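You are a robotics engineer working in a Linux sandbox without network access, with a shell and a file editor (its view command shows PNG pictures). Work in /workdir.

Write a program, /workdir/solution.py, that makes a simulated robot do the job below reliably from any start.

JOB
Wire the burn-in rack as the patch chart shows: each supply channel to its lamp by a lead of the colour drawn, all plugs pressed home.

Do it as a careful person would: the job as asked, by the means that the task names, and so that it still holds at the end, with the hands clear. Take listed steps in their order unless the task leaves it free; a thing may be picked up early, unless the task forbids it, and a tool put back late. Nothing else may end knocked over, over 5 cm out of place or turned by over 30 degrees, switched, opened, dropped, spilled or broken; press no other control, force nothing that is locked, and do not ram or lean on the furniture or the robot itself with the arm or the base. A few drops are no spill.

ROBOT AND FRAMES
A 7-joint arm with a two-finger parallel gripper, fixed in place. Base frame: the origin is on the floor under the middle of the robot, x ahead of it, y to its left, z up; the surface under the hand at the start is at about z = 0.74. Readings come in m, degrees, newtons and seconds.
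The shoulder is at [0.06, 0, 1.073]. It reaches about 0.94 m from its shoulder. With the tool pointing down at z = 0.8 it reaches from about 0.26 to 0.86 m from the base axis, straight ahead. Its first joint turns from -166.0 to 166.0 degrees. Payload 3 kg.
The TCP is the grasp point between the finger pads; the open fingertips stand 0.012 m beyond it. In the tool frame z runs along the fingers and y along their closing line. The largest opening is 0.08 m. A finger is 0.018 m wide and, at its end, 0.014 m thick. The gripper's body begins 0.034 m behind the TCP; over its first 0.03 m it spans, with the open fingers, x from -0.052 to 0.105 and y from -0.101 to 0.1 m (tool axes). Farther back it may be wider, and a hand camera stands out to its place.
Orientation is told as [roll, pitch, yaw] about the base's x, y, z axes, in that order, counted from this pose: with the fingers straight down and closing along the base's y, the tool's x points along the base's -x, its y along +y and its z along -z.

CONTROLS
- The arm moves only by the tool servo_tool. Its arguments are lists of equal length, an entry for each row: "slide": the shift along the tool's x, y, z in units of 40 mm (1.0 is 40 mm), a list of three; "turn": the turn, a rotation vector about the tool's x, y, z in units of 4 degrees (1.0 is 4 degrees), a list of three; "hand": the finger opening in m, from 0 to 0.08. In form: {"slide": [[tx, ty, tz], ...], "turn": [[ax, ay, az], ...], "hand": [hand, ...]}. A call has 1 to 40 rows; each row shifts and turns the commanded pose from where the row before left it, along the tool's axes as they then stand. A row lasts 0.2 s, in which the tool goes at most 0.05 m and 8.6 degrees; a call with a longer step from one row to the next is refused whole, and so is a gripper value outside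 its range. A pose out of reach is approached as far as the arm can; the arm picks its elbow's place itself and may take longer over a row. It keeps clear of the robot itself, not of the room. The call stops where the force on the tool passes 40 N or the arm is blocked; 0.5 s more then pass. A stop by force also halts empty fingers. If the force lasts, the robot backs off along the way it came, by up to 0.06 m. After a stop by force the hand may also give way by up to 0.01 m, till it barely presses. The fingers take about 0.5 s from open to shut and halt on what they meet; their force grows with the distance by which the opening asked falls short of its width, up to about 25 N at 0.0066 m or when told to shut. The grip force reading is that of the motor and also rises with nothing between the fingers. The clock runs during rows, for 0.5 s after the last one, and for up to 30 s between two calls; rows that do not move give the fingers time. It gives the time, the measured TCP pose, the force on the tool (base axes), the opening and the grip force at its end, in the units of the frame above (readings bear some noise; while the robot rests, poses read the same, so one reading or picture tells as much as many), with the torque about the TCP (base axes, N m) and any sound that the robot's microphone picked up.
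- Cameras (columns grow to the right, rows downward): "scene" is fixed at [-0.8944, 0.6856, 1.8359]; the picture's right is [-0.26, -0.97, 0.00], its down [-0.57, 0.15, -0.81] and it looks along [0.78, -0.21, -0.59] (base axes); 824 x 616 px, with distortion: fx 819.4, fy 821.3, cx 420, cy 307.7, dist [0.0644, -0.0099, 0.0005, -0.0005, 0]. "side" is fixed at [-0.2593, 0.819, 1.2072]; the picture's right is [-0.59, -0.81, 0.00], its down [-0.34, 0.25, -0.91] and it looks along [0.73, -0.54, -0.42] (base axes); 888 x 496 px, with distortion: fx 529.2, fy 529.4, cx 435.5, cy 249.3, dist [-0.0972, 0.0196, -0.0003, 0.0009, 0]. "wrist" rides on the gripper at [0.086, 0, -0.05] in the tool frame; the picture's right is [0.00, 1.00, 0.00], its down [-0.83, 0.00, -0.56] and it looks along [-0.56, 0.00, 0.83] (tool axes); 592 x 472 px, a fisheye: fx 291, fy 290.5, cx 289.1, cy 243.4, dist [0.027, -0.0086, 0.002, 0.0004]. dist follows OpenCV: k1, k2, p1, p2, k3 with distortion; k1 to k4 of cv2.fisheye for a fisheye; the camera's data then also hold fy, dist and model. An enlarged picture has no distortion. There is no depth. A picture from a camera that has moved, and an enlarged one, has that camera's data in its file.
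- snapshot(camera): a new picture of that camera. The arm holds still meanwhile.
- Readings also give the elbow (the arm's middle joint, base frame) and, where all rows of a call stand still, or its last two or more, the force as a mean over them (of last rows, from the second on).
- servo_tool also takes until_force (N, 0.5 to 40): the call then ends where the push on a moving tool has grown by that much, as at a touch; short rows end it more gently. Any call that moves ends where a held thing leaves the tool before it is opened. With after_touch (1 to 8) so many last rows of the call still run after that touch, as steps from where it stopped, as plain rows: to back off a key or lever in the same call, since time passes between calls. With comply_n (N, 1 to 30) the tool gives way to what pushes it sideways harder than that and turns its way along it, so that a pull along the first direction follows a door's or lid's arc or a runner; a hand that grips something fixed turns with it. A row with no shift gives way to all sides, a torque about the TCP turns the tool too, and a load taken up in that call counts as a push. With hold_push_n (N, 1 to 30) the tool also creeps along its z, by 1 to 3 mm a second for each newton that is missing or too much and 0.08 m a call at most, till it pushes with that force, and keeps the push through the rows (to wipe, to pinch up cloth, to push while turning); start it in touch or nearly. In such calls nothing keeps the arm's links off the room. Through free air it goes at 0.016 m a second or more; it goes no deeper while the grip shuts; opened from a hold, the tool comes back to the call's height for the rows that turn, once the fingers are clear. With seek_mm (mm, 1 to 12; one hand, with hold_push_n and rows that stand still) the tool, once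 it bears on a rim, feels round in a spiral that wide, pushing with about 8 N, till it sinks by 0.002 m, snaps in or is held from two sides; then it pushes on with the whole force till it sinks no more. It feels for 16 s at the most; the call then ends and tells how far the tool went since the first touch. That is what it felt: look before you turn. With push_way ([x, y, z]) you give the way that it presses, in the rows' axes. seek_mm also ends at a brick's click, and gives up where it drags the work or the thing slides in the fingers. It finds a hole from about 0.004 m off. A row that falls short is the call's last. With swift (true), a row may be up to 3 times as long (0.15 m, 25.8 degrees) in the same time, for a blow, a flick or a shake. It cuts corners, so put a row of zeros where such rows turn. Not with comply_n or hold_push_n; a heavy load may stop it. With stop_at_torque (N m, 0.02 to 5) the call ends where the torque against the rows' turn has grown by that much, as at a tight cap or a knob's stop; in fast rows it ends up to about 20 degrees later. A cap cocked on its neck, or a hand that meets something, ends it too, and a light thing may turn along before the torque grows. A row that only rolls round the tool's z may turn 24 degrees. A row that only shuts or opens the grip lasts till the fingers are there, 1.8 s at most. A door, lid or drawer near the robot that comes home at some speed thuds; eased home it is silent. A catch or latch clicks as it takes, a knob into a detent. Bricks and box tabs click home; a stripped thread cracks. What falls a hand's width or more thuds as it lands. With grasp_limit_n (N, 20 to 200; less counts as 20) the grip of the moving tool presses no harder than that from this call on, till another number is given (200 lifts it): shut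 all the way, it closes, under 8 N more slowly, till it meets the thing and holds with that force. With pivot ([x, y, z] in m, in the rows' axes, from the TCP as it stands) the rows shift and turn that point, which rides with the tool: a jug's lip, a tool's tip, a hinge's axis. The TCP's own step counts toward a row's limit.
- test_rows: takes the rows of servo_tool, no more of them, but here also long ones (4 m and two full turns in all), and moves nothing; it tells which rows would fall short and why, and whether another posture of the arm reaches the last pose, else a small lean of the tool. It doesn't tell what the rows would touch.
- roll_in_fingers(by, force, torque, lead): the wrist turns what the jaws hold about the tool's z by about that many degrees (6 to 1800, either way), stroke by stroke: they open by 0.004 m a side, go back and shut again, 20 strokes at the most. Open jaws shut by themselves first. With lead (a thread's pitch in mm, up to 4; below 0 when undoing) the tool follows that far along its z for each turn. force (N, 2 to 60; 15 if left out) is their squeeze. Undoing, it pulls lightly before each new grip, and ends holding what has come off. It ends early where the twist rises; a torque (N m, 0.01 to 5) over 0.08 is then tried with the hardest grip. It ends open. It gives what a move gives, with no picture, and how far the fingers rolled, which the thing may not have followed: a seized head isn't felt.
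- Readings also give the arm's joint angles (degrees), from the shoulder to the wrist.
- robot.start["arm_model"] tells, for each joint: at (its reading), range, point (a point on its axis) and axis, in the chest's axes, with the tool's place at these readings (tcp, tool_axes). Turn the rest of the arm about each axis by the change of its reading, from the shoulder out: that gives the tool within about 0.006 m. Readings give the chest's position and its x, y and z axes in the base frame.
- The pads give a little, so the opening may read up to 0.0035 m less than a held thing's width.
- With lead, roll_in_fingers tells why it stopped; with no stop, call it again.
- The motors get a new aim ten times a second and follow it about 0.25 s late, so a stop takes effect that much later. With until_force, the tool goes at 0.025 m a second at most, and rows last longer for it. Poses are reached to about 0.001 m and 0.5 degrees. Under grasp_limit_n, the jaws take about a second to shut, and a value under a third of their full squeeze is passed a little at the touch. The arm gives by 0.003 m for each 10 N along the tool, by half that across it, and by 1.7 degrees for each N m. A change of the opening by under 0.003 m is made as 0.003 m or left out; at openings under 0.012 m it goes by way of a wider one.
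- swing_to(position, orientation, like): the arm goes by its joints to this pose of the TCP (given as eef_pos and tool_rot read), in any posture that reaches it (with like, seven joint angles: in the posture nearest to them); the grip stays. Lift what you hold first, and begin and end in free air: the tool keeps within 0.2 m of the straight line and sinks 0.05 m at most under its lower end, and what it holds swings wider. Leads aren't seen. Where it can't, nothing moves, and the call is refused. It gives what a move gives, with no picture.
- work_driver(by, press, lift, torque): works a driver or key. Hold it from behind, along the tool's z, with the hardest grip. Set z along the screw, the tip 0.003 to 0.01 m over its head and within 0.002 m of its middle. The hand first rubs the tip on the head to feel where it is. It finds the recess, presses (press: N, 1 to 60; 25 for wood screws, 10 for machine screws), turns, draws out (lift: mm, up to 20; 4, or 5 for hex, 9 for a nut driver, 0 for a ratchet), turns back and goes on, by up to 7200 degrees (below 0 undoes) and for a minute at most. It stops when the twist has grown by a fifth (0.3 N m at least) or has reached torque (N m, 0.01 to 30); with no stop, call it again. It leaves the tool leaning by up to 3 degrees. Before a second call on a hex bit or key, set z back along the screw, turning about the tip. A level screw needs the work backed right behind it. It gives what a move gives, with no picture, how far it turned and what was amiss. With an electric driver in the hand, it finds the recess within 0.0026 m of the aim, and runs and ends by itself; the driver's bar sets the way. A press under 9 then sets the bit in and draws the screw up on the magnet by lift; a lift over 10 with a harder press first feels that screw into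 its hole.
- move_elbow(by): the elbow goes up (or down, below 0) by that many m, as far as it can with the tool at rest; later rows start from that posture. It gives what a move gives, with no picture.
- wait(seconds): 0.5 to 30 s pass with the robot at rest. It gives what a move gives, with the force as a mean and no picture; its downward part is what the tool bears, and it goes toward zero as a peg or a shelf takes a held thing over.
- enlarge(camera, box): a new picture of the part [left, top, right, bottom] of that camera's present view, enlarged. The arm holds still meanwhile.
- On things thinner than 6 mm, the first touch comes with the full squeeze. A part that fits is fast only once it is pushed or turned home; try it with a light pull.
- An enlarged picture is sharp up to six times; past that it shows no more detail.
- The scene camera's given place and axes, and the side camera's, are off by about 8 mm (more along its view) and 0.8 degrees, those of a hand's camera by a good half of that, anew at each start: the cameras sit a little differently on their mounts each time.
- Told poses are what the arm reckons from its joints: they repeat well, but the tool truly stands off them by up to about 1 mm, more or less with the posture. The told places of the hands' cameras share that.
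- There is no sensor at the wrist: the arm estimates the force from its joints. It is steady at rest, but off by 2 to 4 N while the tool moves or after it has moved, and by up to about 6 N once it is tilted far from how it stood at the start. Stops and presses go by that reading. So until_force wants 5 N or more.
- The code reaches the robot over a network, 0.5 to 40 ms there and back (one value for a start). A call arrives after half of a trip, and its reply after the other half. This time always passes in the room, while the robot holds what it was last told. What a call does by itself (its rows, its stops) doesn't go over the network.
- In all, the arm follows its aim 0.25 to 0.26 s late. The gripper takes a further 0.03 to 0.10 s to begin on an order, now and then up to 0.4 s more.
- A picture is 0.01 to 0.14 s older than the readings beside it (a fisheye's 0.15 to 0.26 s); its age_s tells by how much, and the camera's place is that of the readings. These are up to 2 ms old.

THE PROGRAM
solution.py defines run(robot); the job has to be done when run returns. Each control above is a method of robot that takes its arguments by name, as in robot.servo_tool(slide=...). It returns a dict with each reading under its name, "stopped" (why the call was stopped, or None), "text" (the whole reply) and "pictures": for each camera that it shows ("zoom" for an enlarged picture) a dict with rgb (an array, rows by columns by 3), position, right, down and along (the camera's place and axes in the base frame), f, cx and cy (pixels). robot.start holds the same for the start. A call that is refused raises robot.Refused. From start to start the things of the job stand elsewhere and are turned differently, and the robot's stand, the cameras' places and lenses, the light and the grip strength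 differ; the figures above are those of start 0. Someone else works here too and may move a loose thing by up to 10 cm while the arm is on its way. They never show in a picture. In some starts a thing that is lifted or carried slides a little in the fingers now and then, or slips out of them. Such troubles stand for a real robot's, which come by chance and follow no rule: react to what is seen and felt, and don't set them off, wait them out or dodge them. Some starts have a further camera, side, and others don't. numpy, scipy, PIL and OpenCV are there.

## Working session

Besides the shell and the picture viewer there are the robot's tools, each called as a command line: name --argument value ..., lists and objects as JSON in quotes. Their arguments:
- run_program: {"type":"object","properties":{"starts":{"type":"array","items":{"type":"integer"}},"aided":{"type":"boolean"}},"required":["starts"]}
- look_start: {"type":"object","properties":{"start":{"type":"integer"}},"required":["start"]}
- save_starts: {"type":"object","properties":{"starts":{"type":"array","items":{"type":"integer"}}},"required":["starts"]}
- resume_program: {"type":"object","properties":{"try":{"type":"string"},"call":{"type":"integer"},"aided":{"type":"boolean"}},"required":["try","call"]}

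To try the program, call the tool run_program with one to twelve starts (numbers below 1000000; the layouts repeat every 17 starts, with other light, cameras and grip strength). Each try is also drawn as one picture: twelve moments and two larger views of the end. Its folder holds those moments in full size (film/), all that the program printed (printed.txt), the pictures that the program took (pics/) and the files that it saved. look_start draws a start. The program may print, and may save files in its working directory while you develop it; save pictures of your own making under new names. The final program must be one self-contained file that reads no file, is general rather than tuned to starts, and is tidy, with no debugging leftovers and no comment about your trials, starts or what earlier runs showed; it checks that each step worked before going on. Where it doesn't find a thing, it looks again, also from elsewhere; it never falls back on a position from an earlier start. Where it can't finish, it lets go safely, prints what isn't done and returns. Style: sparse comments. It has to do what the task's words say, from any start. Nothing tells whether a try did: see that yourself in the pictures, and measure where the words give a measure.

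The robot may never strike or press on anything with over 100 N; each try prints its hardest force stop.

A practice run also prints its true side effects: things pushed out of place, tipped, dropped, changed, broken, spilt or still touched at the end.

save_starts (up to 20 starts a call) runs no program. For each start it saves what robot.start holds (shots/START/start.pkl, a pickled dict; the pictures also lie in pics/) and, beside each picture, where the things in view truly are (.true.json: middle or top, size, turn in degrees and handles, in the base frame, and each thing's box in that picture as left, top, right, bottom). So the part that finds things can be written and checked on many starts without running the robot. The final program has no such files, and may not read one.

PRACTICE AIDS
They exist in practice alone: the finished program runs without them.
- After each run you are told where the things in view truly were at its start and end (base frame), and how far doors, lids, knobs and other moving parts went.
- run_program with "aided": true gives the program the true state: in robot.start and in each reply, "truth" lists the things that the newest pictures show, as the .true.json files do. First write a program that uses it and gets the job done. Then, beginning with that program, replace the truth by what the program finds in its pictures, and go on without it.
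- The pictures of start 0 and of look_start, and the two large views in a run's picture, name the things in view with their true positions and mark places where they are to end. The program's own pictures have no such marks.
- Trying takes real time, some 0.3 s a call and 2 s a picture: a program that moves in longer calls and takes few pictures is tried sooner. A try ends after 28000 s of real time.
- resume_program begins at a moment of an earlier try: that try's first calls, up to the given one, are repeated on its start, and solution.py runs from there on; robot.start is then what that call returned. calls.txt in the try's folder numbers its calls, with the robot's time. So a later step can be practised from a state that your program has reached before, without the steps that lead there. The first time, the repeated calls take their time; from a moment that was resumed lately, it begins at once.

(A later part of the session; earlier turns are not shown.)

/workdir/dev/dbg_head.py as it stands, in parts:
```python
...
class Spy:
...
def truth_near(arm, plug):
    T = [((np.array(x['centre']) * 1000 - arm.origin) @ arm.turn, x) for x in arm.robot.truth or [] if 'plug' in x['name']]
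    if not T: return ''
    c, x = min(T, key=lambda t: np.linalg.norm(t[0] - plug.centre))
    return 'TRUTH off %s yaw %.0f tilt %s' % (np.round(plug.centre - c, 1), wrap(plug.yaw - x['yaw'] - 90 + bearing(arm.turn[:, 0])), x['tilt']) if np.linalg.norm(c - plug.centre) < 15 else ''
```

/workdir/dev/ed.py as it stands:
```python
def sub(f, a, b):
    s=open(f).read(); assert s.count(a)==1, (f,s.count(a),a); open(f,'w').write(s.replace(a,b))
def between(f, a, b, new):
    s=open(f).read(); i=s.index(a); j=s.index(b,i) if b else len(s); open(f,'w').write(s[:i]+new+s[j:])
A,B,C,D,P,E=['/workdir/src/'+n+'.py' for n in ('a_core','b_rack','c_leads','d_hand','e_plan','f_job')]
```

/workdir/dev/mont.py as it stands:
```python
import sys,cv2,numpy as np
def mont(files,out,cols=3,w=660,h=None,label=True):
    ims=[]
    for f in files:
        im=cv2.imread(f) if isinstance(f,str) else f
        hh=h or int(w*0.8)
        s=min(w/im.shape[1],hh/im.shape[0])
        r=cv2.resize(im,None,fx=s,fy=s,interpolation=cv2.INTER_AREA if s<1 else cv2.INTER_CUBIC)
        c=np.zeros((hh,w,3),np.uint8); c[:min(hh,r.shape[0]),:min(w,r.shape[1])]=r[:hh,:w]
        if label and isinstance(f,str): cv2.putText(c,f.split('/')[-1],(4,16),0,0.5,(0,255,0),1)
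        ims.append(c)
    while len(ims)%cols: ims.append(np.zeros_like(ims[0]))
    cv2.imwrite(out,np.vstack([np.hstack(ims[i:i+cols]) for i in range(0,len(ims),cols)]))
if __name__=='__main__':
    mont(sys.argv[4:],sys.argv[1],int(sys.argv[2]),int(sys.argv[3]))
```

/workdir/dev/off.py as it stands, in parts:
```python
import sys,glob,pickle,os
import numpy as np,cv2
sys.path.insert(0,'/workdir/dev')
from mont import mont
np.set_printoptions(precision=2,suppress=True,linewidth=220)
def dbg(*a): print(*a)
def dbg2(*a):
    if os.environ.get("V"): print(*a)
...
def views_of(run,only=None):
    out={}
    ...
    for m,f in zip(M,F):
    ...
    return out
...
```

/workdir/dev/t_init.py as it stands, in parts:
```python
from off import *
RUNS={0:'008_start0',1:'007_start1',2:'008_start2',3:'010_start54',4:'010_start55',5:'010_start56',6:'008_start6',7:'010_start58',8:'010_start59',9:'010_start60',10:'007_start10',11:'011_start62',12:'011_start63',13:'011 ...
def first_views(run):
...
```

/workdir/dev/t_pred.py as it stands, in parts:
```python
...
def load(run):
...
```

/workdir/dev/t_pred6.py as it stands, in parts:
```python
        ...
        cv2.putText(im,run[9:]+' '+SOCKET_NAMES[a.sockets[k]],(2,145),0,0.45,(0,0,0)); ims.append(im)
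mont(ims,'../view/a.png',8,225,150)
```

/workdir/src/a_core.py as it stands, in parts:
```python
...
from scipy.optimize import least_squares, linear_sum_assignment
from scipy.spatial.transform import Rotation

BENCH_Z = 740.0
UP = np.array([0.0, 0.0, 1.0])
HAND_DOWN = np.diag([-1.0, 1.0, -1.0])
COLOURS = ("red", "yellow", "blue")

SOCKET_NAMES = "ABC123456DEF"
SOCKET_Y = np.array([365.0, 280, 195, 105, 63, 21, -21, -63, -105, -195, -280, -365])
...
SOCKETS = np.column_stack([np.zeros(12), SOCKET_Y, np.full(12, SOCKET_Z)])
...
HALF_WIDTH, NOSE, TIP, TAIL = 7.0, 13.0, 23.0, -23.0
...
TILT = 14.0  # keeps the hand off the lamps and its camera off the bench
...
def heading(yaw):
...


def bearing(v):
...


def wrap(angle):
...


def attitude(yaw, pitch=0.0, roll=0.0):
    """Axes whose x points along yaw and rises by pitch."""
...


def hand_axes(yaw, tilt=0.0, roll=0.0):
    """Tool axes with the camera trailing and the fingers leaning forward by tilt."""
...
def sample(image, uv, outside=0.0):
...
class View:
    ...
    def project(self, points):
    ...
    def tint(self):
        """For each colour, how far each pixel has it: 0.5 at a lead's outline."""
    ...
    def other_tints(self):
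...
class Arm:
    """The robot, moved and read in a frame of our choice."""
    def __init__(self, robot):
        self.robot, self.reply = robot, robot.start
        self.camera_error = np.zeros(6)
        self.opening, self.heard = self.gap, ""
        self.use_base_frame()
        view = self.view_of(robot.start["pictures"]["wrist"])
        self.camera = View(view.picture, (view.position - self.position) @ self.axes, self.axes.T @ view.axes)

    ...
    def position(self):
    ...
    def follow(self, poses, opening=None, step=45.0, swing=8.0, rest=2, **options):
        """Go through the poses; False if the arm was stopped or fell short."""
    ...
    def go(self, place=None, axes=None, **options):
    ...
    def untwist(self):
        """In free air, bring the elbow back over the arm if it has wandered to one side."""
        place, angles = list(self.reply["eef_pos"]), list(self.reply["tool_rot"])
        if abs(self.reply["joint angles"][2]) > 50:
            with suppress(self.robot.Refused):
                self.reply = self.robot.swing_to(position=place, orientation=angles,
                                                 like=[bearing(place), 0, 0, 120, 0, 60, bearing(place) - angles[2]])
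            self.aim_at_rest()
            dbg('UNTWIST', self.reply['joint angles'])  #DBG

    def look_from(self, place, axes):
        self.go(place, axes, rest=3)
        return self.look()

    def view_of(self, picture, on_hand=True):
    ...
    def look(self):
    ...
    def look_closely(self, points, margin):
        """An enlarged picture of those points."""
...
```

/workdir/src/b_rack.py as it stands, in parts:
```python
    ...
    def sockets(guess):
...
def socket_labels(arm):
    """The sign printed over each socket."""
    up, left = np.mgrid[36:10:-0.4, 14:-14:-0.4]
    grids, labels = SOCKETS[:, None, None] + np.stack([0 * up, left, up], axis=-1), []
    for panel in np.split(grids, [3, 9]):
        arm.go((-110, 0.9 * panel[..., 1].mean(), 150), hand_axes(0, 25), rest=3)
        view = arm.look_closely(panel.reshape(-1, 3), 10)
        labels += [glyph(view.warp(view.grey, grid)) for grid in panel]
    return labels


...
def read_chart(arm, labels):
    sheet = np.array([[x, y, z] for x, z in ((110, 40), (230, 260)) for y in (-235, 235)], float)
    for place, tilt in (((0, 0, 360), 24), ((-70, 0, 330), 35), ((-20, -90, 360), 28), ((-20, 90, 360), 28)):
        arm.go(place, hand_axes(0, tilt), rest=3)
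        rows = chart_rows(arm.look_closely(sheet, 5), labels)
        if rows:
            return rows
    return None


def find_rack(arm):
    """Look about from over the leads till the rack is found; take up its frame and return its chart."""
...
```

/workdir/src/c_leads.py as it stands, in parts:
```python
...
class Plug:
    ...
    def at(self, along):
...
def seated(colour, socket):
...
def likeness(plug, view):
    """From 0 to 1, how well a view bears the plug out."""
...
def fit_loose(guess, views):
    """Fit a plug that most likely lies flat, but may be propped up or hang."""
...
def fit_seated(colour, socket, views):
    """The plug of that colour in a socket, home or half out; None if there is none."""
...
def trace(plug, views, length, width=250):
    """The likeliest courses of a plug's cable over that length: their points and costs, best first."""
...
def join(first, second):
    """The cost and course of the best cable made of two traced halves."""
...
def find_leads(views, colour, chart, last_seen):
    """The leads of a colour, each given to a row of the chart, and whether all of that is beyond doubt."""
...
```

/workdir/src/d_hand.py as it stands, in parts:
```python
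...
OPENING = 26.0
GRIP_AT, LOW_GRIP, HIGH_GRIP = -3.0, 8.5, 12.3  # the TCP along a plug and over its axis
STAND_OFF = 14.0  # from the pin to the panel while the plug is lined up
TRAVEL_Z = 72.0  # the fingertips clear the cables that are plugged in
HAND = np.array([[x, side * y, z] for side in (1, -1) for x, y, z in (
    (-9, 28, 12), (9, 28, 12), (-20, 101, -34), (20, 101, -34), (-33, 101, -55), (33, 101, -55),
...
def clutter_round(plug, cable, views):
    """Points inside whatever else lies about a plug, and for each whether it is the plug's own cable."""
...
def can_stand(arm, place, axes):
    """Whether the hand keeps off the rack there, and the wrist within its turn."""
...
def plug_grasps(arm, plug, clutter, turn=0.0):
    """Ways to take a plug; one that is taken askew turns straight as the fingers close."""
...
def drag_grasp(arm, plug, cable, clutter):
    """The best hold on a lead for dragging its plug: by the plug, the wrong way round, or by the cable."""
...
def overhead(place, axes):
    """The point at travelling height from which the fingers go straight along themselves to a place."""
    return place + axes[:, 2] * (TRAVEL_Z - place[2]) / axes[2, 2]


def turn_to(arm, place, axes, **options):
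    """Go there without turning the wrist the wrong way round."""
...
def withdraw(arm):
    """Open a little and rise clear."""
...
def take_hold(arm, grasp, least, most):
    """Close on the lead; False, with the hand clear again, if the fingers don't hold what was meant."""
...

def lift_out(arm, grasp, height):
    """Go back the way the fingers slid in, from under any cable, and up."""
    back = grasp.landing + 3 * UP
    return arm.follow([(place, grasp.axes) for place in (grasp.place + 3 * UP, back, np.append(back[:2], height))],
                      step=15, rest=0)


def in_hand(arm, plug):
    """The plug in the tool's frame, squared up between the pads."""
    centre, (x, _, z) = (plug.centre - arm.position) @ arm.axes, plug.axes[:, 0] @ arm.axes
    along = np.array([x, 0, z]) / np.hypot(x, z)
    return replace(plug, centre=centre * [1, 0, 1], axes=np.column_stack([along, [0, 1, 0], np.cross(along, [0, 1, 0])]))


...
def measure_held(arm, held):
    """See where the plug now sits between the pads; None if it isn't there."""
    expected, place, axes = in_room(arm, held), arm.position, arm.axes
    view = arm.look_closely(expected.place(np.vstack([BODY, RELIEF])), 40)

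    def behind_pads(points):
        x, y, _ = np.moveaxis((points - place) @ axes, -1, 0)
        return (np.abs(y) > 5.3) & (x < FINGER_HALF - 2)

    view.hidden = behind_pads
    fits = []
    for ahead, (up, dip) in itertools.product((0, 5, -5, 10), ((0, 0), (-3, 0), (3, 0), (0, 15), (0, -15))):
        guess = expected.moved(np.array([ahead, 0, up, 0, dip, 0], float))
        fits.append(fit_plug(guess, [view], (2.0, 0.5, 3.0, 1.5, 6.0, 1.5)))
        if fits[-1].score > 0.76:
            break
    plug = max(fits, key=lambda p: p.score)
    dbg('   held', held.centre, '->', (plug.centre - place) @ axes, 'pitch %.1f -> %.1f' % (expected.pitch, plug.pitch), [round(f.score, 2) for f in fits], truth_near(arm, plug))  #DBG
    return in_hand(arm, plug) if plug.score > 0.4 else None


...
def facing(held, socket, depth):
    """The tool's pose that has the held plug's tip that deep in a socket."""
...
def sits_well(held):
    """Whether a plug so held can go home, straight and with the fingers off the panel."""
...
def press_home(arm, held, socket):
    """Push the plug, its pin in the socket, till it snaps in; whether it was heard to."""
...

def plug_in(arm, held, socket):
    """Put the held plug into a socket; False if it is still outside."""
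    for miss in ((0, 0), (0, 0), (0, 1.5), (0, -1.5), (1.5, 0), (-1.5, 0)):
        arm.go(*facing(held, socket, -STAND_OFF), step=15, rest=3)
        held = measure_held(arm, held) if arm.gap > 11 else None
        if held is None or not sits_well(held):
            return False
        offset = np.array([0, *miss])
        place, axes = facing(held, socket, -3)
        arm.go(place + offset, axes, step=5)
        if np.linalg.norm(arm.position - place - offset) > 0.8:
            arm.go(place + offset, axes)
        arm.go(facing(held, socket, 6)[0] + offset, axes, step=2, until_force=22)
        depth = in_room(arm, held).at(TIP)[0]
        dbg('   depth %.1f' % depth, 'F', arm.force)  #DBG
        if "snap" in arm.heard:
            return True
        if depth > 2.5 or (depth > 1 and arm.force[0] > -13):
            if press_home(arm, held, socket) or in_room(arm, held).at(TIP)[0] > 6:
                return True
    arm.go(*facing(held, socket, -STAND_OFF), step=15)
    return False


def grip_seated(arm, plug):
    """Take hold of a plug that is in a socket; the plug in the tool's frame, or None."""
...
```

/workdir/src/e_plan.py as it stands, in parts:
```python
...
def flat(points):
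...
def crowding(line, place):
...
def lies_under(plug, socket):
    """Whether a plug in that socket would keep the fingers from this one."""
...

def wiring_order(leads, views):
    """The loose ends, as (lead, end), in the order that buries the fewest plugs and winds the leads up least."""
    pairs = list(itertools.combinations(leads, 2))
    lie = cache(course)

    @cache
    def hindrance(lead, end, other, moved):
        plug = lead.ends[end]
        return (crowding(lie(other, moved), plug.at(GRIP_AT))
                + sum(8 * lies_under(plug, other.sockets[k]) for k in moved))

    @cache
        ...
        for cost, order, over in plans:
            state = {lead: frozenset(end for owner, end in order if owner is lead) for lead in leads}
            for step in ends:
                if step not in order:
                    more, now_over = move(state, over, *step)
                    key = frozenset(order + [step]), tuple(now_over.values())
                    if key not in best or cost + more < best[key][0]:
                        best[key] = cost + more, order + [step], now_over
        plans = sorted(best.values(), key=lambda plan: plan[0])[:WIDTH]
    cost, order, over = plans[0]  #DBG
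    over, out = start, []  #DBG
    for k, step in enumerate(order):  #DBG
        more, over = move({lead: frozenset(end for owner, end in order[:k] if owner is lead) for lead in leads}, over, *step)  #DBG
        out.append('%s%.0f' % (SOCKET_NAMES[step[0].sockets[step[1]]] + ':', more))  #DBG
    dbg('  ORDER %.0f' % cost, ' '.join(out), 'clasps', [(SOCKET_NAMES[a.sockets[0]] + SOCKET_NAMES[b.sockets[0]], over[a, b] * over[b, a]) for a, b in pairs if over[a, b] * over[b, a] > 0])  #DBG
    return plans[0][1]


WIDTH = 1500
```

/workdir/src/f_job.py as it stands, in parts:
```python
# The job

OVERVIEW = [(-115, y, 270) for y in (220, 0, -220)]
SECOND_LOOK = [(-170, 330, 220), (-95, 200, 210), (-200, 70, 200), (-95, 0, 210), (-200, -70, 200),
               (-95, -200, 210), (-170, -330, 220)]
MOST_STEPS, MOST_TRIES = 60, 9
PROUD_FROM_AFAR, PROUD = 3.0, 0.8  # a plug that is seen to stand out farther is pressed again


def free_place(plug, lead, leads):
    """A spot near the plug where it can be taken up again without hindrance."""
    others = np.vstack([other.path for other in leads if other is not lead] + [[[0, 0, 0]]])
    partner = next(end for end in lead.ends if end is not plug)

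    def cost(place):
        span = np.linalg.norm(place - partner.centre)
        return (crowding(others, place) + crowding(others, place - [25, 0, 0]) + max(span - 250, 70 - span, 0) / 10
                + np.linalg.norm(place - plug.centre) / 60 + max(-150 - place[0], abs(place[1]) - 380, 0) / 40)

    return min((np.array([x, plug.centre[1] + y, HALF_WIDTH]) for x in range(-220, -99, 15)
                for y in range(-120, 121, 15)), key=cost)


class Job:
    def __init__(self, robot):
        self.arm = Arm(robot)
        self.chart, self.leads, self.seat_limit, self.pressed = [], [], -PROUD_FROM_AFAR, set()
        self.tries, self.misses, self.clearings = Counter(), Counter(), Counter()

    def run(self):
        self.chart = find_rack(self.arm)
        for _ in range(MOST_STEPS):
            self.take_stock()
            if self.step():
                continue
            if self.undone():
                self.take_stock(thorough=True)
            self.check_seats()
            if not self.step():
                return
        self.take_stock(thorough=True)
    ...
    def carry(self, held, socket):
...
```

```bash
cd /workdir && grep -n -B8 -A4 "#298" runs/011_start67/log.txt | cut -c1-230; grep -n "^298\|^297" runs/011_start67/calls.txt | cut -c1-300; python - <<'EOF'
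import pickle,glob
s=pickle.load(open(sorted(glob.glob('shots/*/start.pkl'))[0],'rb'))
print({k:v for k,v in s.items() if k not in('pictures','text')})
for f in sorted(glob.glob('shots/*/start.pkl'))[:12]:
    s=pickle.load(open(f,'rb')); print(s['chest position'],s['arm_model']['joints'][1]['point'] if 'joints' in s['arm_model'] else '',end=' ')
EOF
cat dev/x1.py | head -40
```

```text
297-CONNECT blue [ -46.61 -392.63    6.31] E try 1
298-  #289 t=499/816 to [  38.4 -392.6  160. ] err [-11.7  48.1   8.1] yaw 0 F [-0.  0.  1.] gap 26.2 J 20 73 -8 24 7 83 -28  FAILED None
299-  #291 t=501/819 to [ -30.  -322.6  140. ] err [-0.2  0.4  0.3] yaw 0 F [ 0. -0.  0.] gap 26.2 J 24 47 -9 76 8 57 -31  
300-  #293 t=503/822 to [ -30.  -462.6  140. ] err [-1.3 11.9  0.4] yaw 0 F [ 0. -0.  1.] gap 26.2 J 12 73 -8 28 8 78 -37  
301-  #295 t=505/825 to [ -46.6 -392.6   80. ] err [ 0.3  1.9 -0.2] yaw 0 F [ 0. -0.  1.] gap 26.2 J 15 54 -5 74 10 46 -39  
302-  inspect 296 [ -46.66 -393.07    7.17] yaw -41 pitch 1 [0.86, 0.92, 0.88, 0.92] 
303-  grasp [ -48.92 -391.1    15.62] slide [0. 0. 0.] cost 12.0 clutter 142
304-  #297 t=507/830 to [ -63.6 -387.7   72. ] err [ 0.4  0.2 -0.1] yaw -13 F [0. 0. 1.] gap 35.4 J 17 48 -6 88 18 29 -33  
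305:  #298 t=510/832 to [ -48.9 -391.1   15.6] err [ 0.5  0.3 -0. ] yaw -13 F [1. 2. 3.] gap 35.4 J 16 58 -5 81 18 28 -33  FAILED stopped in row 14: the force on the tool passed its limit at 40 N (the readings are from after the s
306-  #299 t=511/832 to [ -48.4 -390.8   16.3] err [-0.   0.1  0.2] yaw -13 F [1. 1. 2.] gap 35.4 J 16 57 -5 81 18 28 -33  
307-  #300 t=512/835 to [ -48.4 -390.8   16.3] err [0.1 0.1 0.1] yaw -13 F [1. 1. 2.] gap 13.3 J 16 57 -5 81 18 28 -33  
308-  #301 t=514/839 to [ -48.9 -391.1   72. ] err [-0.4  0.2 -0.1] yaw -13 F [ 2. -0. -1.] gap 13.3 J 16 51 -5 84 17 31 -32  
309-  #302 t=517/848 to [ -39. -280.   72.] err [-0.2  0.5 -0.2] yaw -0 F [ 1. -0. -0.] gap 13.3 J 21 44 -1 96 14 27 -36  
297:297 506.9 s servo_tool
298:298 510.1 s servo_tool
{'stopped': None, 'time_s': 0.0, 'eef_pos': [0.4517, 0.2058, 1.0396], 'tool_rot': [0.0, 0.0, 0.0], 'contact_force': [0.0, 0.0, 0.0], 'wrist_torque': [0.0, 0.0, 0.0], 'finger_gap': 0.08, 'grip_force': 0.1, 'joint angles': [27.0, -15.9, 0.7, 140.9, 0.3, 54.9, 27.5], 'elbow': [0.053, -0.002, 1.4002], 'chest position': [0.0, -0.0, 1.073], 'chest axes': [[1.0, 0.0, 0.0], [0.0, 1.0, 0.0], [0.0, 0.0, 1.0]], 'arm_model': {'at': [26.96, -15.9, 0.73, 140.95, 0.26, 54.94, 27.53], 'range': [[-164.0, 164.0], [-99.0, 99.0], [-164.0, 164.0], [6.0, 174.0], [-164.0, 164.0], [-33.0, 179.0], [-209.0, 119.0]], 'point': [[0.06, 0.0, 0.0], [0.06, 0.0, 0.0], [-0.0171, -0.0392, 0.3039], [0.0531, -0.0023, 0.3265], [0.3737, 0.1651, 0.1735], [0.3737, 0.1651, 0.1735], [0.4518, 0.2058, 0.0665]], 'axis': [[0.0, 0.0, 1.0], [-0.4533, 0.8913, 0.0], [-0.2441, -0.1242, 0.9618], [-0.4642, 0.8857, -0.0035], [0.726, 0.3782, -0.5743], [-0.4619, 0.8869, 0.0003], [0.0, 0.0003, -1.0]], 'slides': [False, False, False, False, False, False, False], 'tcp':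 [0.4518, 0.2058, -0.0335], 'tool_axes': [[-1.0, 0.0004, 0.0], [0.0004, 1.0, 0.0003], [0.0, 0.0003, -1.0]]}}
[0.0, -0.0, 1.073]  [-0.0002, 0.0002, 1.073]  [0.0001, 0.0001, 1.0731]  [-0.0002, -0.0, 1.0729]  [0.0002, 0.0002, 1.073]  [-0.0001, 0.0002, 1.0731]  [0.0001, 0.0001, 1.073]  [-0.0001, -0.0001, 1.0729]  [-0.0001, -0.0002, 1.0729]  [0.0001, 0.0001, 1.0729]  [0.0001, 0.0001, 1.073]  [0.0, -0.0001, 1.073]  def run(robot):
    robot = Spy(robot); job = Job(robot); arm = job.arm
    job.chart = find_rack(arm); dbg(job.chart)
    def J(tag): dbg(tag, arm.reply['joint angles'], arm.reply['elbow'], arm.position, arm.reply['time_s'], arm.reply['stopped'])
    arm.go((-130, 0, 270), hand_axes(0, -15)); J('mid')
    arm.reply = robot.move_elbow(by=0.3); J('elbow up'); dbg(arm.reply['text'])
    for p, t in (((-130, 220, 270), -15), ((-130, -220, 270), -15), ((-130, 0, 270), -15), ((-100, 300, 80), 14), ((-40, 365, 80), 14), ((-100, -300, 80), 14), ((-40, -365, 80), 14), ((-130, 0, 270), -15)):
        arm.go(p, hand_axes(0, t))
    p = (arm.origin + arm.turn @ arm.aim) / 1000
    b = bearing(p)
    arm.reply = robot.swing_to(position=list(p), orientation=list(arm.reply['tool_rot']), like=[b, 0, 0, 120, 0, 60, b - 45]); J('swing'); dbg(arm.reply['text'])
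    arm.aim_at_rest()
    for p, t in (((-130, 220, 270), -15), ((-130, -220, 270), -15), ((-130, 0, 270), -15), ((-100, 300, 80), 14), ((-40, 365, 80), 14), ((-100, -300, 80), 14), ((-40, -365, 80), 14), ((-130, 0, 270), -15)):
        arm.go(p, hand_axes(0, t))
    job.take_stock()
    lead = [l for l in job.leads if l.ends[0].colour == 'yellow'][0]; plug, socket = next_end(lead)
    seen, cable, clutter = job.inspect(plug)
    grasp = min(plug_grasps(arm, seen, clutter), key=lambda g: g.cost)
    take_hold(arm, grasp, 12, 15.5); held = in_hand(arm, seen); lift_out(arm, grasp, TRAVEL_Z); job.carry(held, socket)
    arm.go(*facing(held, socket, -12), step=15, rest=3); held = measure_held(arm, held)
    arm.go(*facing(held, socket, -3), step=5)
    def T():
        v = arm.look(); dbg('  tip', in_room(arm, held).at(TIP), truth_near(arm, in_room(arm, held)))
    for d in (3, 6, 8, 9, 10, 11, 12, 13, 14, 15, 16, 14, 12, 10, 9, 8, 7, 6, 5, 4):
        arm.go(*facing(held, socket, d), step=1.5, rest=3); T()
    for d in (7, 9, 10, 11):
        arm.go(*facing(held, socket, d), step=1.5, rest=3); T()
    job.leave_socket(socket, False)
    job.take_stock(); job.take_stock(True)
    y = SOCKET_Y[socket]
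    for x, t in ((60, -30), (20, -15)):
        arm.go((x, y, 175), hand_axes(0, t), rest=3); arm.look_closely(seated('yellow', socket).place(BODY), 20); T()
    dbg(robot.truth)
    job.rise(); arm.go((-70, y, 175), hand_axes(0, 0))
    job.press_again(seated('yellow', socket))
    job.take_stock(); job.take_stock(True)
    for x, t in ((60, -30), (20, -15)):
        arm.go((x, y, 175), hand_axes(0, t), rest=3); arm.look_closely(seated('yellow', socket).place(BODY), 20); T()
    dbg(robot.truth)
```

```bash
cd /workdir/dev && sed -n '/^CONNECT red \[-19/,/OUTCOME/p' ../runs/011_start63/log.txt | cut -c1-200 && cat > t_hook.py <<'EOF'
from off import *
ims=[]
for run,calls in (('011_start63',range(345,356)),('011_start66',range(440,460)),('011_start66',range(620,660)),('011_start62',range(300,400))):
    for c,v in views_of(run,lambda k:k in calls).items():
        if not v.fisheye and v.tcp[2]<70:
            im=v.rgb[:,:,::-1].copy(); cv2.putText(im,'%s %d'%(run[9:],c),(5,25),0,0.9,(255,255,255),2); ims.append(im)
print([i.shape for i in ims]); mont(ims[:8],'../view/a.png',4,400,480)
EOF
python t_hook.py
```

```text
CONNECT red [-193.22 -120.35    6.3 ] 5 try 2
  #338 t=602/1011 to [-108.2 -120.4  160. ] err [ 0.3 -0.6  0.3] yaw -0 F [ 0. -0.  0.] gap 26.2 J 15 19 6 120 -3 41 -21  
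  #340 t=603/1014 to [-158.2  -50.4  140. ] err [ 0.5 -0.5 -0.2] yaw -0 F [ 0. -1.  2.] gap 26.2 J 17 11 8 135 -3 32 -16  
  #342 t=605/1017 to [-158.2 -190.4  140. ] err [ 0.2  0.  -0.3] yaw -0 F [ 0. -2.  1.] gap 26.2 J 8 19 3 122 -2 37 -30  
  #344 t=607/1019 to [-193.2 -120.4   80. ] err [ 0.1 -0.7  0. ] yaw 0 F [-1. -2.  0.] gap 26.2 J 8 19 7 139 2 16 -31  
  inspect 345 [-193.66 -120.9     7.57] yaw 8 pitch 2 [0.81, 0.76, 0.86, 0.82] 
  grasp [-196.63 -121.31   15.98] slide [0. 0. 0.] cost 13.5 clutter 1901
  #346 t=610/1024 to [-209.3 -130.5   72. ] err [ 0.6  0.8 -0.1] yaw 36 F [-1. -2.  0.] gap 35.2 J -21 23 32 140 9 14 -81  
  #347 t=614/1027 to [-196.6 -121.3   16. ] err [0.3 0.4 0.8] yaw 36 F [-0. -2.  1.] gap 35.2 J -14 32 26 137 6 8 -79  
  #348 t=615/1029 to [-196.5 -121.1   16.4] err [0.2 0.3 0.3] yaw 36 F [-0. -2.  1.] gap 13.1 J -14 32 26 137 6 8 -79  
  #349 t=617/1034 to [-196.6 -121.3   72. ] err [-0.1  0.2  0.2] yaw 36 F [ 0. -2. -0.] gap 13.1 J -17 23 31 139 11 14 -80  
  #350 t=621/1047 to [-38.8 -63.   72. ] err [ 0.2 -0.2  0.5] yaw 0 F [ 1. -1. -0.] gap 13.1 J 26 32 2 118 8 14 -25  
  #351 t=622/1051 to [-38.8 -63.   51.2] err [-0.  -0.   0.3] yaw -0 F [-1. -2. -0.] gap 13.1 J 25 35 3 117 9 13 -25  
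   held [ 0.45 -0.    9.39] -> [-0.13  0.8   8.78] pitch 0.0 -> -3.9 [0.86] 
  #353 t=624/1058 to [-28.8 -63.   50.3] err [-0.  -0.4  0.2] yaw -0 F [-0. -1. -1.] gap 13.1 J 22 37 6 117 10 8 -27  
  #354 t=626/1063 to [-19.8 -63.   50.3] err [-3.3 -1.3 -0. ] yaw -0 F [-10.  -2.   2.] gap 13.1 J 23 37 6 116 10 9 -27  
   depth 2.7 F [-10.18  -2.13   2.1 ]
  #355 t=628/1070 to [-10.3 -63.   50.3] err [-8.4 -0.9 -0.3] yaw -0 F [-28.   0.   6.] gap 13.1 J 23 38 5 115 10 10 -26 snap 
  #356 t=629/1073 to [-16.6 -63.   50.3] err [-2.4 -1.  -0.5] yaw -0 F [-10.  -0.   2.] gap 13.1 J 23 38 5 115 10 9 -27  
  OUTCOME home
[(592, 592, 3), (592, 592, 3), (592, 592, 3), (592, 592, 3), (592, 592, 3), (592, 592, 3), (592, 592, 3), (592, 592, 3), (592, 592, 3), (592, 592, 3)]
```

View /workdir/view/a.png

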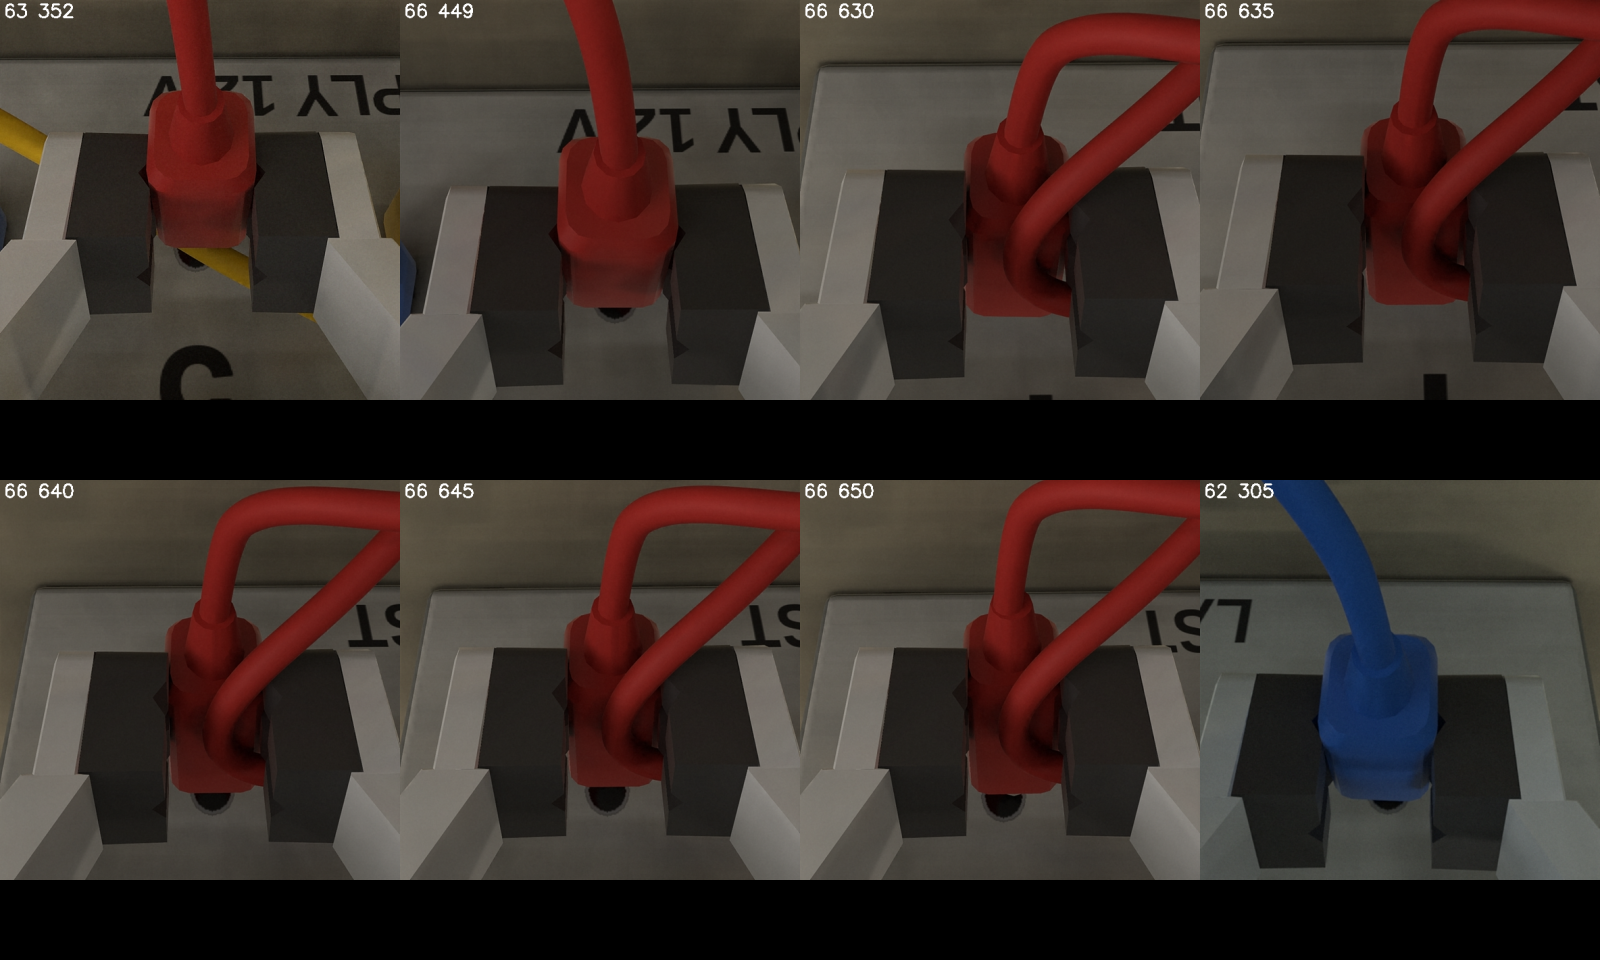

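```bash
cd /workdir/dev && python - <<'EOF'
from ed import *
sub(A,"from scipy.spatial.transform import Rotation\n","from scipy.spatial.transform import Rotation\nfrom scipy.stats import siegelslopes\n")
sub(A,'''COLOURS = (''','''WRIST_BEHIND, WRIST_OFFSET, WRIST_REACH = 207.0, 88.0, 695.0  # any farther out, the elbow locks
COLOURS = (''')
sub(A,'''        self.opening, self.heard = self.gap, ""
''','''        self.shoulder = 1000 * np.add(robot.start["chest position"], robot.start["arm_model"]["point"][1])
        self.opening, self.heard = self.gap, ""
''')
sub(A,'''        """In free air, bring the elbow back over the arm if it has wandered to one side."""''','''        """In free air, bring the elbow back over the arm if it has wandered to one side or locked."""''')
sub(A,'''        if abs(self.reply["joint angles"][2]) > 50:''','''        if abs(self.reply["joint angles"][2]) > 50 or self.reply["joint angles"][3] < 28:''')
sub(A,'''    def look_from(self, place, axes):
        self.go(place, axes, rest=3)
        return self.look()
''','''    def stand_near(self, place, axes):
        """Come to rest there, or as near as the arm reaches with ease."""
        out = place - (self.shoulder - self.origin) @ self.turn
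        for share in np.linspace(0, 0.3, 31):
            back = share * out * [1, 1, 0]
            x, y, z = (out - back) @ axes
            if np.hypot(z - WRIST_BEHIND, np.hypot(x, y) - WRIST_OFFSET) < WRIST_REACH:
                break
        self.go(place - back, axes, rest=3)

    def look_from(self, place, axes):
        self.stand_near(place, axes)
        return self.look()
''')
sub(B,"arm.go((-110, 0.9 * panel[..., 1].mean(), 150), hand_axes(0, 25), rest=3)","arm.stand_near((-110, 0.9 * panel[..., 1].mean(), 150), hand_axes(0, 25))")
sub(B,"arm.go(place, hand_axes(0, tilt), rest=3)\n        rows","arm.stand_near(place, hand_axes(0, tilt))\n        rows")

sub(D,"GRIP_AT, LOW_GRIP, HIGH_GRIP = -3.0, 8.5, 12.3","GRIP_AT, LOW_GRIP, HIGH_GRIP = -3.0, 9.0, 12.3")
sub(D,"return place + axes[:, 2] * (TRAVEL_Z - place[2]) / axes[2, 2]","return place + axes[:, 2] * max(TRAVEL_Z - place[2], 0) / axes[2, 2]")
between(D,"def lift_out","def in_hand",'''def lift_out(arm, grasp, plug, clutter):
    """Go back the way the fingers slid in, draw the pin from under any cable, and rise."""
    along, left, up = ((clutter[0] - plug.centre) @ plug.axes).T
    over_pin = np.any((along > 6) & (along < TIP + 4) & (np.abs(left) < 9) & (up > 0))
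    ahead = heading(bearing(grasp.axes[:, 1]) - 90.0)
    slid = (grasp.landing - grasp.place) @ ahead
    clear = grasp.landing - ahead * (28 + slid if over_pin and -28 < slid < 1 else 0)
    dbg('  over pin', over_pin, clear - grasp.landing)  #DBG
    stops = (grasp.place + 3 * UP, grasp.landing + 3 * UP, clear + 3 * UP, np.append(clear[:2], TRAVEL_Z))
    return arm.follow([(stop, grasp.axes) for stop in stops], step=15, rest=0)


''')
sub(D,'''    """See where the plug now sits between the pads; None if it isn't there."""''','''    """See where the plug now sits between the pads (None if it isn't there), and whether a cable hangs on its pin."""''')
sub(D,'''    dbg('   held', held.centre, '->', (plug.centre - place) @ axes, 'pitch %.1f -> %.1f' % (expected.pitch, plug.pitch), [round(f.score, 2) for f in fits], truth_near(arm, plug))  #DBG
    return in_hand(arm, plug) if plug.score > 0.4 else None
''','''    beyond = view.project(plug.place(OVER_PIN))
    hooked = (sample(np.maximum(view.tint["red"], view.other_tints["red"]), beyond) > 0.5).mean() > 0.12
    dbg('   held', held.centre, '->', (plug.centre - place) @ axes, 'pitch %.1f -> %.1f' % (expected.pitch, plug.pitch), [round(f.score, 2) for f in fits], 'HOOKED' * int(hooked), truth_near(arm, plug))  #DBG
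    return in_hand(arm, plug) if plug.score > 0.4 and arm.gap > 11 else None, hooked
''')
sub(D,"HAND = np.array(","OVER_PIN = np.array([[NOSE + x, y, HALF_WIDTH] for x in (1, 2, 3, 4, 5) for y in range(-4, 5)], float)\nHAND = np.array(")
between(D,"def plug_in","        offset = np.array([0, *miss])",'''def carry(arm, held, socket):
    place, axes = facing(held, socket, -STAND_OFF)
    x, y, _ = arm.aim
    stops = [(min(x, -70), y, TRAVEL_Z), (-70, place[1], TRAVEL_Z), (place[0], place[1], TRAVEL_Z)]
    return arm.follow([(stop, axes) for stop in stops], step=25, swing=6)


def unhook(arm):
    """Back away from the rack, pin down, so that any cable slides off it."""
    y, axes = arm.aim[1], hand_axes(0, -12)
    arm.follow([((x, y, TRAVEL_Z - 8), axes) for x in (-75, -200)], step=5, swing=3, until_force=9)


def plug_in(arm, held, socket):
    """Put the held plug into a socket; False if it is still outside."""
    for attempt, miss in enumerate(((0, 0), (0, 0), (0, 0), (0, 1.5), (0, -1.5), (1.5, 0), (-1.5, 0))):
        arm.go(*facing(held, socket, -STAND_OFF), step=15, rest=3)
        held, hooked = measure_held(arm, held)
        if held is None or not sits_well(held):
            return False
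        if hooked and attempt < 2:
            unhook(arm)
            carry(arm, held, socket)
            continue
''')
sub(P,'''def wiring_order''','''def free_place(plug, lead, leads):
    """A spot near the plug where it can be taken up again without hindrance."""
    others = np.concatenate([flat(other.line) for other in leads if other is not lead] + [[0]])
    partner = next(end for end in lead.ends if end is not plug)

    def cost(place):
        span = np.linalg.norm(place - partner.centre)
        return (crowding(others, place) + crowding(others, place - [25, 0, 0]) + max(span - 250, 70 - span, 0) / 10
                + np.linalg.norm(place - plug.centre) / 60 + max(-150 - place[0], abs(place[1]) - 380, 0) / 40)

    return min((np.array([x, plug.centre[1] + y, HALF_WIDTH]) for x in range(-220, -99, 15)
                for y in range(-120, 121, 15)), key=cost)


def wiring_order''')
sub(P,'''    pairs = list(itertools.combinations(leads, 2))
''','''    pairs = list(itertools.combinations(leads, 2))  #DBG
''')
sub(P,"[:WIDTH]","[:1000]")
sub(P,"\n\nWIDTH = 1500\n","")
open(E,'w').write('''

# The job

OVERVIEW = [(-115, y, 270) for y in (220, 0, -220)]
SECOND_LOOK = [(-170, 330, 220), (-95, 200, 210), (-200, 70, 200), (-95, 0, 210), (-200, -70, 200),
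               (-95, -200, 210), (-170, -330, 220)]
MOST_STEPS, MOST_TRIES = 70, 9
PROUD, PROUD_IF_PRESSED, PROUD_FROM_AFAR = 0.9, 1.6, 3.0  # how far a plug may be seen to stand out beyond the rest


class Job:
    def __init__(self, robot):
        self.arm = Arm(robot)
        self.chart, self.leads, self.views, self.seen_closely = [], [], [], False
        self.tries, self.misses, self.clearings = Counter(), Counter(), Counter()
        self.mendings, self.presses, self.snagged = Counter(), Counter(), set()

    def run(self):
        self.chart = find_rack(self.arm)
        for _ in range(MOST_STEPS):
            self.take_stock()
            if self.mend() or self.wire():
                continue
            if self.undone():
                self.take_stock(thorough=True)
            self.check_seats()
            if not (self.mend() or self.wire()):
                return
        self.take_stock(thorough=True)
        self.check_seats()

    @property
    def plugged(self):
        return [plug for lead in self.leads for plug in lead.ends if plug.socket is not None]

    def rise(self):
        x, y, z = self.arm.position
        if z < 140:
            turn_to(self.arm, np.array([min(x, -70), y, 150]), hand_axes(0, 5), rest=0)

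    def look_over(self, places):
        arm = self.arm
        return [arm.look_from(place, hand_axes(0, -15)) for place in places[::1 if arm.position[1] > 0 else -1]]

    def take_stock(self, thorough=False):
        """Find all leads anew, with more pictures where the first leave a doubt."""
        self.rise()
        views = self.look_over(OVERVIEW)
        self.arm.untwist()
        dbg('STOCK', self.arm.robot.n)  #DBG
        found = [] if thorough else [find_leads(views, colour, self.chart, self.leads) for colour in COLOURS]
        if thorough or not all(clear for _, clear in found):
            views += self.look_over(SECOND_LOOK)
            dbg('STOCK', self.arm.robot.n, 'thorough')  #DBG
            found = [find_leads(views, colour, self.chart, self.leads) for colour in COLOURS]
        self.leads, self.views, self.seen_closely = [lead for leads, _ in found for lead in leads], views, False

    def check_seats(self):
        """Measure from close above how far the plugs stand out of their sockets."""
        for group in np.arange(len(SOCKETS)).reshape(-1, 3):
            self.arm.stand_near((40, 0.9 * SOCKET_Y[group].mean(), 165), hand_axes(0))
            view = self.arm.look_closely(np.vstack([SOCKETS[group], SOCKETS[group] - [50, 0, 0]]), 25)
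            for lead in self.leads:
                lead.ends = [plug.socket in group and fit_seated(plug.colour, plug.socket, [view]) or plug
                             for plug in lead.ends]
        self.seen_closely = True
        dbg('SEATS', self.arm.robot.n, sorted('%s%+.1f(%.1f) %.2f' % (SOCKET_NAMES[p.socket], p.at(NOSE)[0], self.stands_out(p), p.score) for p in self.plugged))  #DBG

    def stands_out(self, plug):
        """How far a plug's nose is off the line of the others."""
        x, y, _ = np.array([other.at(NOSE) for other in self.plugged] + [[0, -400, 0], [0, 400, 0]]).T
        return np.polyval(siegelslopes(x, y), plug.centre[1]) - plug.at(NOSE)[0]

    def is_home(self, plug, socket):
        limits = (PROUD, PROUD_IF_PRESSED) if self.seen_closely else (PROUD_FROM_AFAR, np.inf)
        return plug.socket == socket and self.stands_out(plug) < limits[self.presses[socket] > 0]

    def undone(self):
        done = [lead.sockets for lead in self.leads if all(map(self.is_home, lead.ends, lead.sockets))]
        return [row for row in self.chart if sorted(row[:2]) not in done]

    def mend(self):
        """See to a plug that stands proud or is in the wrong socket; False if there is none to see to."""
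        patience = MOST_TRIES if self.seen_closely else 2
        for lead in self.leads:
            for plug, socket in zip(lead.ends, lead.sockets):
                if plug.socket is not None and not self.is_home(plug, socket) and self.mendings[plug.socket] < patience:
                    self.mendings[plug.socket] += 1
                    if plug.socket == socket and self.presses[socket] < 2:
                        self.press_again(plug)
                    else:
                        self.replug(lead, plug, socket)
                    return True
        return False

    def wire(self):
        """Plug in the next loose end; False if there is none that can be tried."""
        taken = [plug.socket for plug in self.plugged]
        waiting = [(lead, lead.ends[end], lead.sockets[end]) for lead, end in wiring_order(self.leads, self.views)]
        ready = [step for step in waiting if step[2] not in taken and self.tries[step[2]] < MOST_TRIES]
        if not ready:
            return False
        lead, plug, socket = min(ready, key=lambda step: self.tries[step[2]] // 5)
        self.presses.clear()
        for owner, other, _ in waiting:
            if other is not plug and lies_under(other, socket) and self.clearings[socket] < 2:
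                self.clearings[socket] += 1
                self.clear_away(owner, other)
                return True
        self.connect(lead, plug, socket)
        return True

    def inspect(self, plug):
        """Look at a loose plug from four sides; it, the start of its cable and the clutter, or None."""
        arm = self.arm
        x, y, _ = plug.centre
        side = 70 * np.sign(arm.position[1] - y)
        stands = [((min(x + 85, 40), y, 160), 0), ((min(x + 35, -30), y + side, 140), 0),
                  ((min(x + 35, -30), y - side, 140), 0), ((min(x, -45), y, TRAVEL_Z + 8), 6)]
        views = [arm.look_from(place, hand_axes(0, tilt)) for place, tilt in stands]
        seen = fit_loose(plug, views)
        dbg('  inspect', arm.robot.n, seen.centre, 'yaw %.0f pitch %.0f' % (seen.yaw, seen.pitch), [round(likeness(seen, v), 2) for v in views], truth_near(arm, seen))  #DBG
        if seen.score < 0.3 or likeness(seen, views[-1]) < 0.15:
            return None
        cable = trace(seen, views, 90)[0][0]
        return seen, cable, clutter_round(seen, cable, views)

    def connect(self, lead, plug, socket):
        arm = self.arm
        self.tries[socket] += 1
        dbg('CONNECT', plug.colour, plug.centre, SOCKET_NAMES[socket], 'try', self.tries[socket])  #DBG
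        found = self.inspect(plug)
        if not found:
            return
        seen, cable, clutter = found
        grasp = min(plug_grasps(arm, seen, clutter), key=lambda g: g.cost)
        dbg('  grasp', grasp.place, 'slide', grasp.landing - grasp.place, 'cost %.1f' % grasp.cost, 'clutter', len(clutter[0]))  #DBG
        hopeless = self.misses[socket] >= 2 or grasp.cost == np.inf
        if hopeless or (grasp.cost > 18 + 5 * self.tries[socket] and socket not in self.snagged):
            drag = drag_grasp(arm, seen, cable, clutter)
            if hopeless or drag.cost < grasp.cost:
                self.misses[socket] = 0
                if not self.lay_aside(seen, drag, free_place(plug, lead, self.leads)):
                    self.snagged.add(socket)
                return
        if not take_hold(arm, grasp, 12, 15.5):
            self.misses[socket] += 1
            return
        self.misses[socket] = 0
        held = in_hand(arm, seen)
        self.deliver(lead, plug, socket, lift_out(arm, grasp, seen, clutter) and held)

    def deliver(self, lead, plug, socket, held):
        """Plug in what the fingers hold, or else lay it down."""
        if held and carry(self.arm, held, socket) and plug_in(self.arm, held, socket):
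            dbg('  OUTCOME home')  #DBG
            lead.ends[lead.ends.index(plug)] = seated(plug.colour, socket)
            withdraw(self.arm)
        else:
            dbg('  OUTCOME out')  #DBG
            self.put_down(free_place(plug, lead, self.leads))

    def put_down(self, place):
        """Lay whatever the fingers still hold on the bench."""
        arm = self.arm
        if arm.gap > 2:
            stops = ((min(arm.aim[0], -50), arm.aim[1], TRAVEL_Z), np.append(place[:2], TRAVEL_Z))
            arm.follow([(stop, hand_axes(0, TILT)) for stop in stops], step=25)
            arm.go(place + (HIGH_GRIP + 2) * UP, step=5, until_force=8)
        withdraw(arm)

    def clear_away(self, lead, plug):
        dbg('CLEAR', plug.colour, plug.centre)  #DBG
        found = self.inspect(plug)
        if found:
            self.lay_aside(found[0], drag_grasp(self.arm, *found), free_place(plug, lead, self.leads))

    def lay_aside(self, plug, grasp, goal):
        """Drag a plug to a free place, pointing at the rack; False if it would not come."""
        arm = self.arm
        dbg('  ASIDE', grasp.place - plug.centre, 'yaw %.0f' % (bearing(grasp.axes[:, 1]) - 90), 'slide', grasp.landing - grasp.place, 'cost %.1f' % grasp.cost, 'to', goal)  #DBG
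        if not take_hold(arm, grasp, 2, 24):
            return False
        yaw, came = wrap(bearing(grasp.axes[:, 1]) - 90.0), False
        for share in np.linspace(1, 0, 11):
            turn = attitude(-share * np.clip(plug.yaw, -140, 140))
            place, axes = goal + turn @ (grasp.place - plug.centre), turn @ grasp.axes
            if abs(yaw - share * plug.yaw) < 115 and can_stand(arm, place, axes):
                place[2] = grasp.place[2] + 2
                came = arm.follow([(grasp.place + 8 * UP, grasp.axes), (place + 6 * UP, axes), (place, axes)],
                                  step=5, swing=3, until_force=7)
                break
        withdraw(arm)
        return came

    def press_again(self, plug):
        dbg('PRESS', SOCKET_NAMES[plug.socket], plug.centre)  #DBG
        held = grip_seated(self.arm, plug)
        if held:
            press_home(self.arm, held, plug.socket)
            self.presses[plug.socket] += 1
            withdraw(self.arm)

    def replug(self, lead, plug, socket):
        """Pull a plug out and put it where it belongs, if that socket is free."""
        arm = self.arm
        dbg('UNPLUG', SOCKET_NAMES[plug.socket], plug.centre)  #DBG
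        held = grip_seated(arm, plug)
        if held and arm.go(arm.aim - [25, 0, 0], step=2):
            self.presses.clear()
            unhook(arm)
            free = all(other is plug or other.socket != socket for other in self.plugged)
            self.deliver(lead, plug, socket, free and held)
        elif held:
            withdraw(arm)


def run(robot):
    robot = Spy(robot)  #DBG
    job = Job(robot)
    try:
        job.run()
    except (Stuck, robot.Refused) as reason:
        print(f"Stopped: {reason}")
        if job.arm.opening == 0:
            job.put_down(job.arm.position * [0, 1, 0] + [-130, 0, HALF_WIDTH])
    job.rise()
    for channel, lamp, colour in job.undone():
        print(f"Not done: channel {SOCKET_NAMES[channel]} to lamp {SOCKET_NAMES[lamp]} ({colour})")
    print('steps', sum(job.tries.values()), 'time', job.arm.reply['time_s'], 'undone', len(job.undone()))  #DBG
''')
EOF
cat > t_hook2.py <<'EOF'
from off import *
import re
for d in sorted(glob.glob('../runs/01[01]*')):
    run=os.path.basename(d); log=open(d+'/log.txt').read().split('\n'); H={}
    for i,l in enumerate(log):
        if l.startswith('   held'):
            c=int(log[i-1].split()[0][1:])+1
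            m=re.search(r'-> \[(.*?)\] pitch \S+ -> (\S+)',l); H[c]=(np.array(m.group(1).split(),float),float(m.group(2)))
    out=[]
    for c,v in views_of(run,lambda k:k in H).items():
        p=Plug('red',v.tcp+v.tool_axes@H[c][0],attitude(0,H[c][1]))
        s=(sample(np.maximum(v.tint["red"],v.other_tints["red"]),v.project(p.place(OVER_PIN)))>0.5).mean()
        out.append('%d:%.2f'%(c,s) if s>0 else '.')
    print(run,' '.join(out))
EOF
python t_hook2.py; python - <<'EOF'
from scipy.stats import siegelslopes
import numpy as np
print(np.polyval(siegelslopes([0,0],[-400,400]),3), np.polyval(siegelslopes([-4,0,0],[100,-400,400]),100),np.polyval(siegelslopes([-4,0,0],[365,-400,400]),365),np.polyval(siegelslopes([-4,0.5,0,0],[365,100,-400,400]),365))
EOF
```

```text
010_start54 50:0.02 78:0.11 106:0.09 137:0.71 181:0.04 233:0.07 261:0.07 289:0.04 317:0.31 345:0.02 375:0.09 403:0.04
010_start55 50:0.07 78:0.18 106:0.27 134:0.16 162:0.20 190:0.16 218:0.22 246:0.24 274:0.36 304:0.33 350:0.29 378:0.18
010_start56 50:0.11 78:0.02 . 136:0.02 166:0.36 194:0.04 222:0.07 250:0.16 279:0.04 308:0.09 336:0.11 366:0.04
010_start58 50:0.27 78:0.13 108:0.40 136:0.29 164:0.24 192:0.22 220:0.40 248:0.31 278:0.29 369:0.44 397:0.27 425:0.31
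010_start59 50:0.27 78:0.09 108:0.27 136:0.18 164:0.16 192:0.07 221:0.16 249:0.18 277:0.38 305:0.33 334:0.09 364:0.13
010_start60 50:0.42 . 108:0.31 136:0.16 164:0.18 192:0.16 220:0.29 248:0.16 . 304:0.38 . 423:0.42 472:0.47 616:1.00 774:0.22 .
011_start62 . 79:0.02 . 136:0.24 . . 220:0.07 . . . 334:0.07 .
011_start63 . 78:0.11 106:0.27 134:0.20 162:0.22 190:0.56 218:0.11 246:0.27 275:0.20 . 352:0.80 396:0.44
011_start64 50:0.42 78:0.56 107:0.11 136:0.36 164:0.18 192:0.27 221:0.22 249:0.22 277:0.20 306:0.22 336:0.47 365:0.42
011_start65 50:0.22 . 106:0.04 . 164:0.02 192:0.16 220:0.09 248:0.13 276:0.22 304:0.07 333:0.07 361:0.20
011_start66 50:0.09 . 107:0.02 136:0.07 164:0.02 . 220:0.04 . 277:0.20 305:0.02 . 449:0.07 . . 640:0.02 645:0.11 650:0.07
011_start67 50:0.02 78:0.22 106:0.27 134:0.11 . 191:0.04 219:0.02 247:0.07 275:0.02 304:0.11 334:0.13 .
011_start77 . . 176:0.04 . . . 778:0.04 854:0.04 883:0.04 . . .
0.0 -0.8000000000000002 -1.9084967320261441 -0.3041666666666667
```

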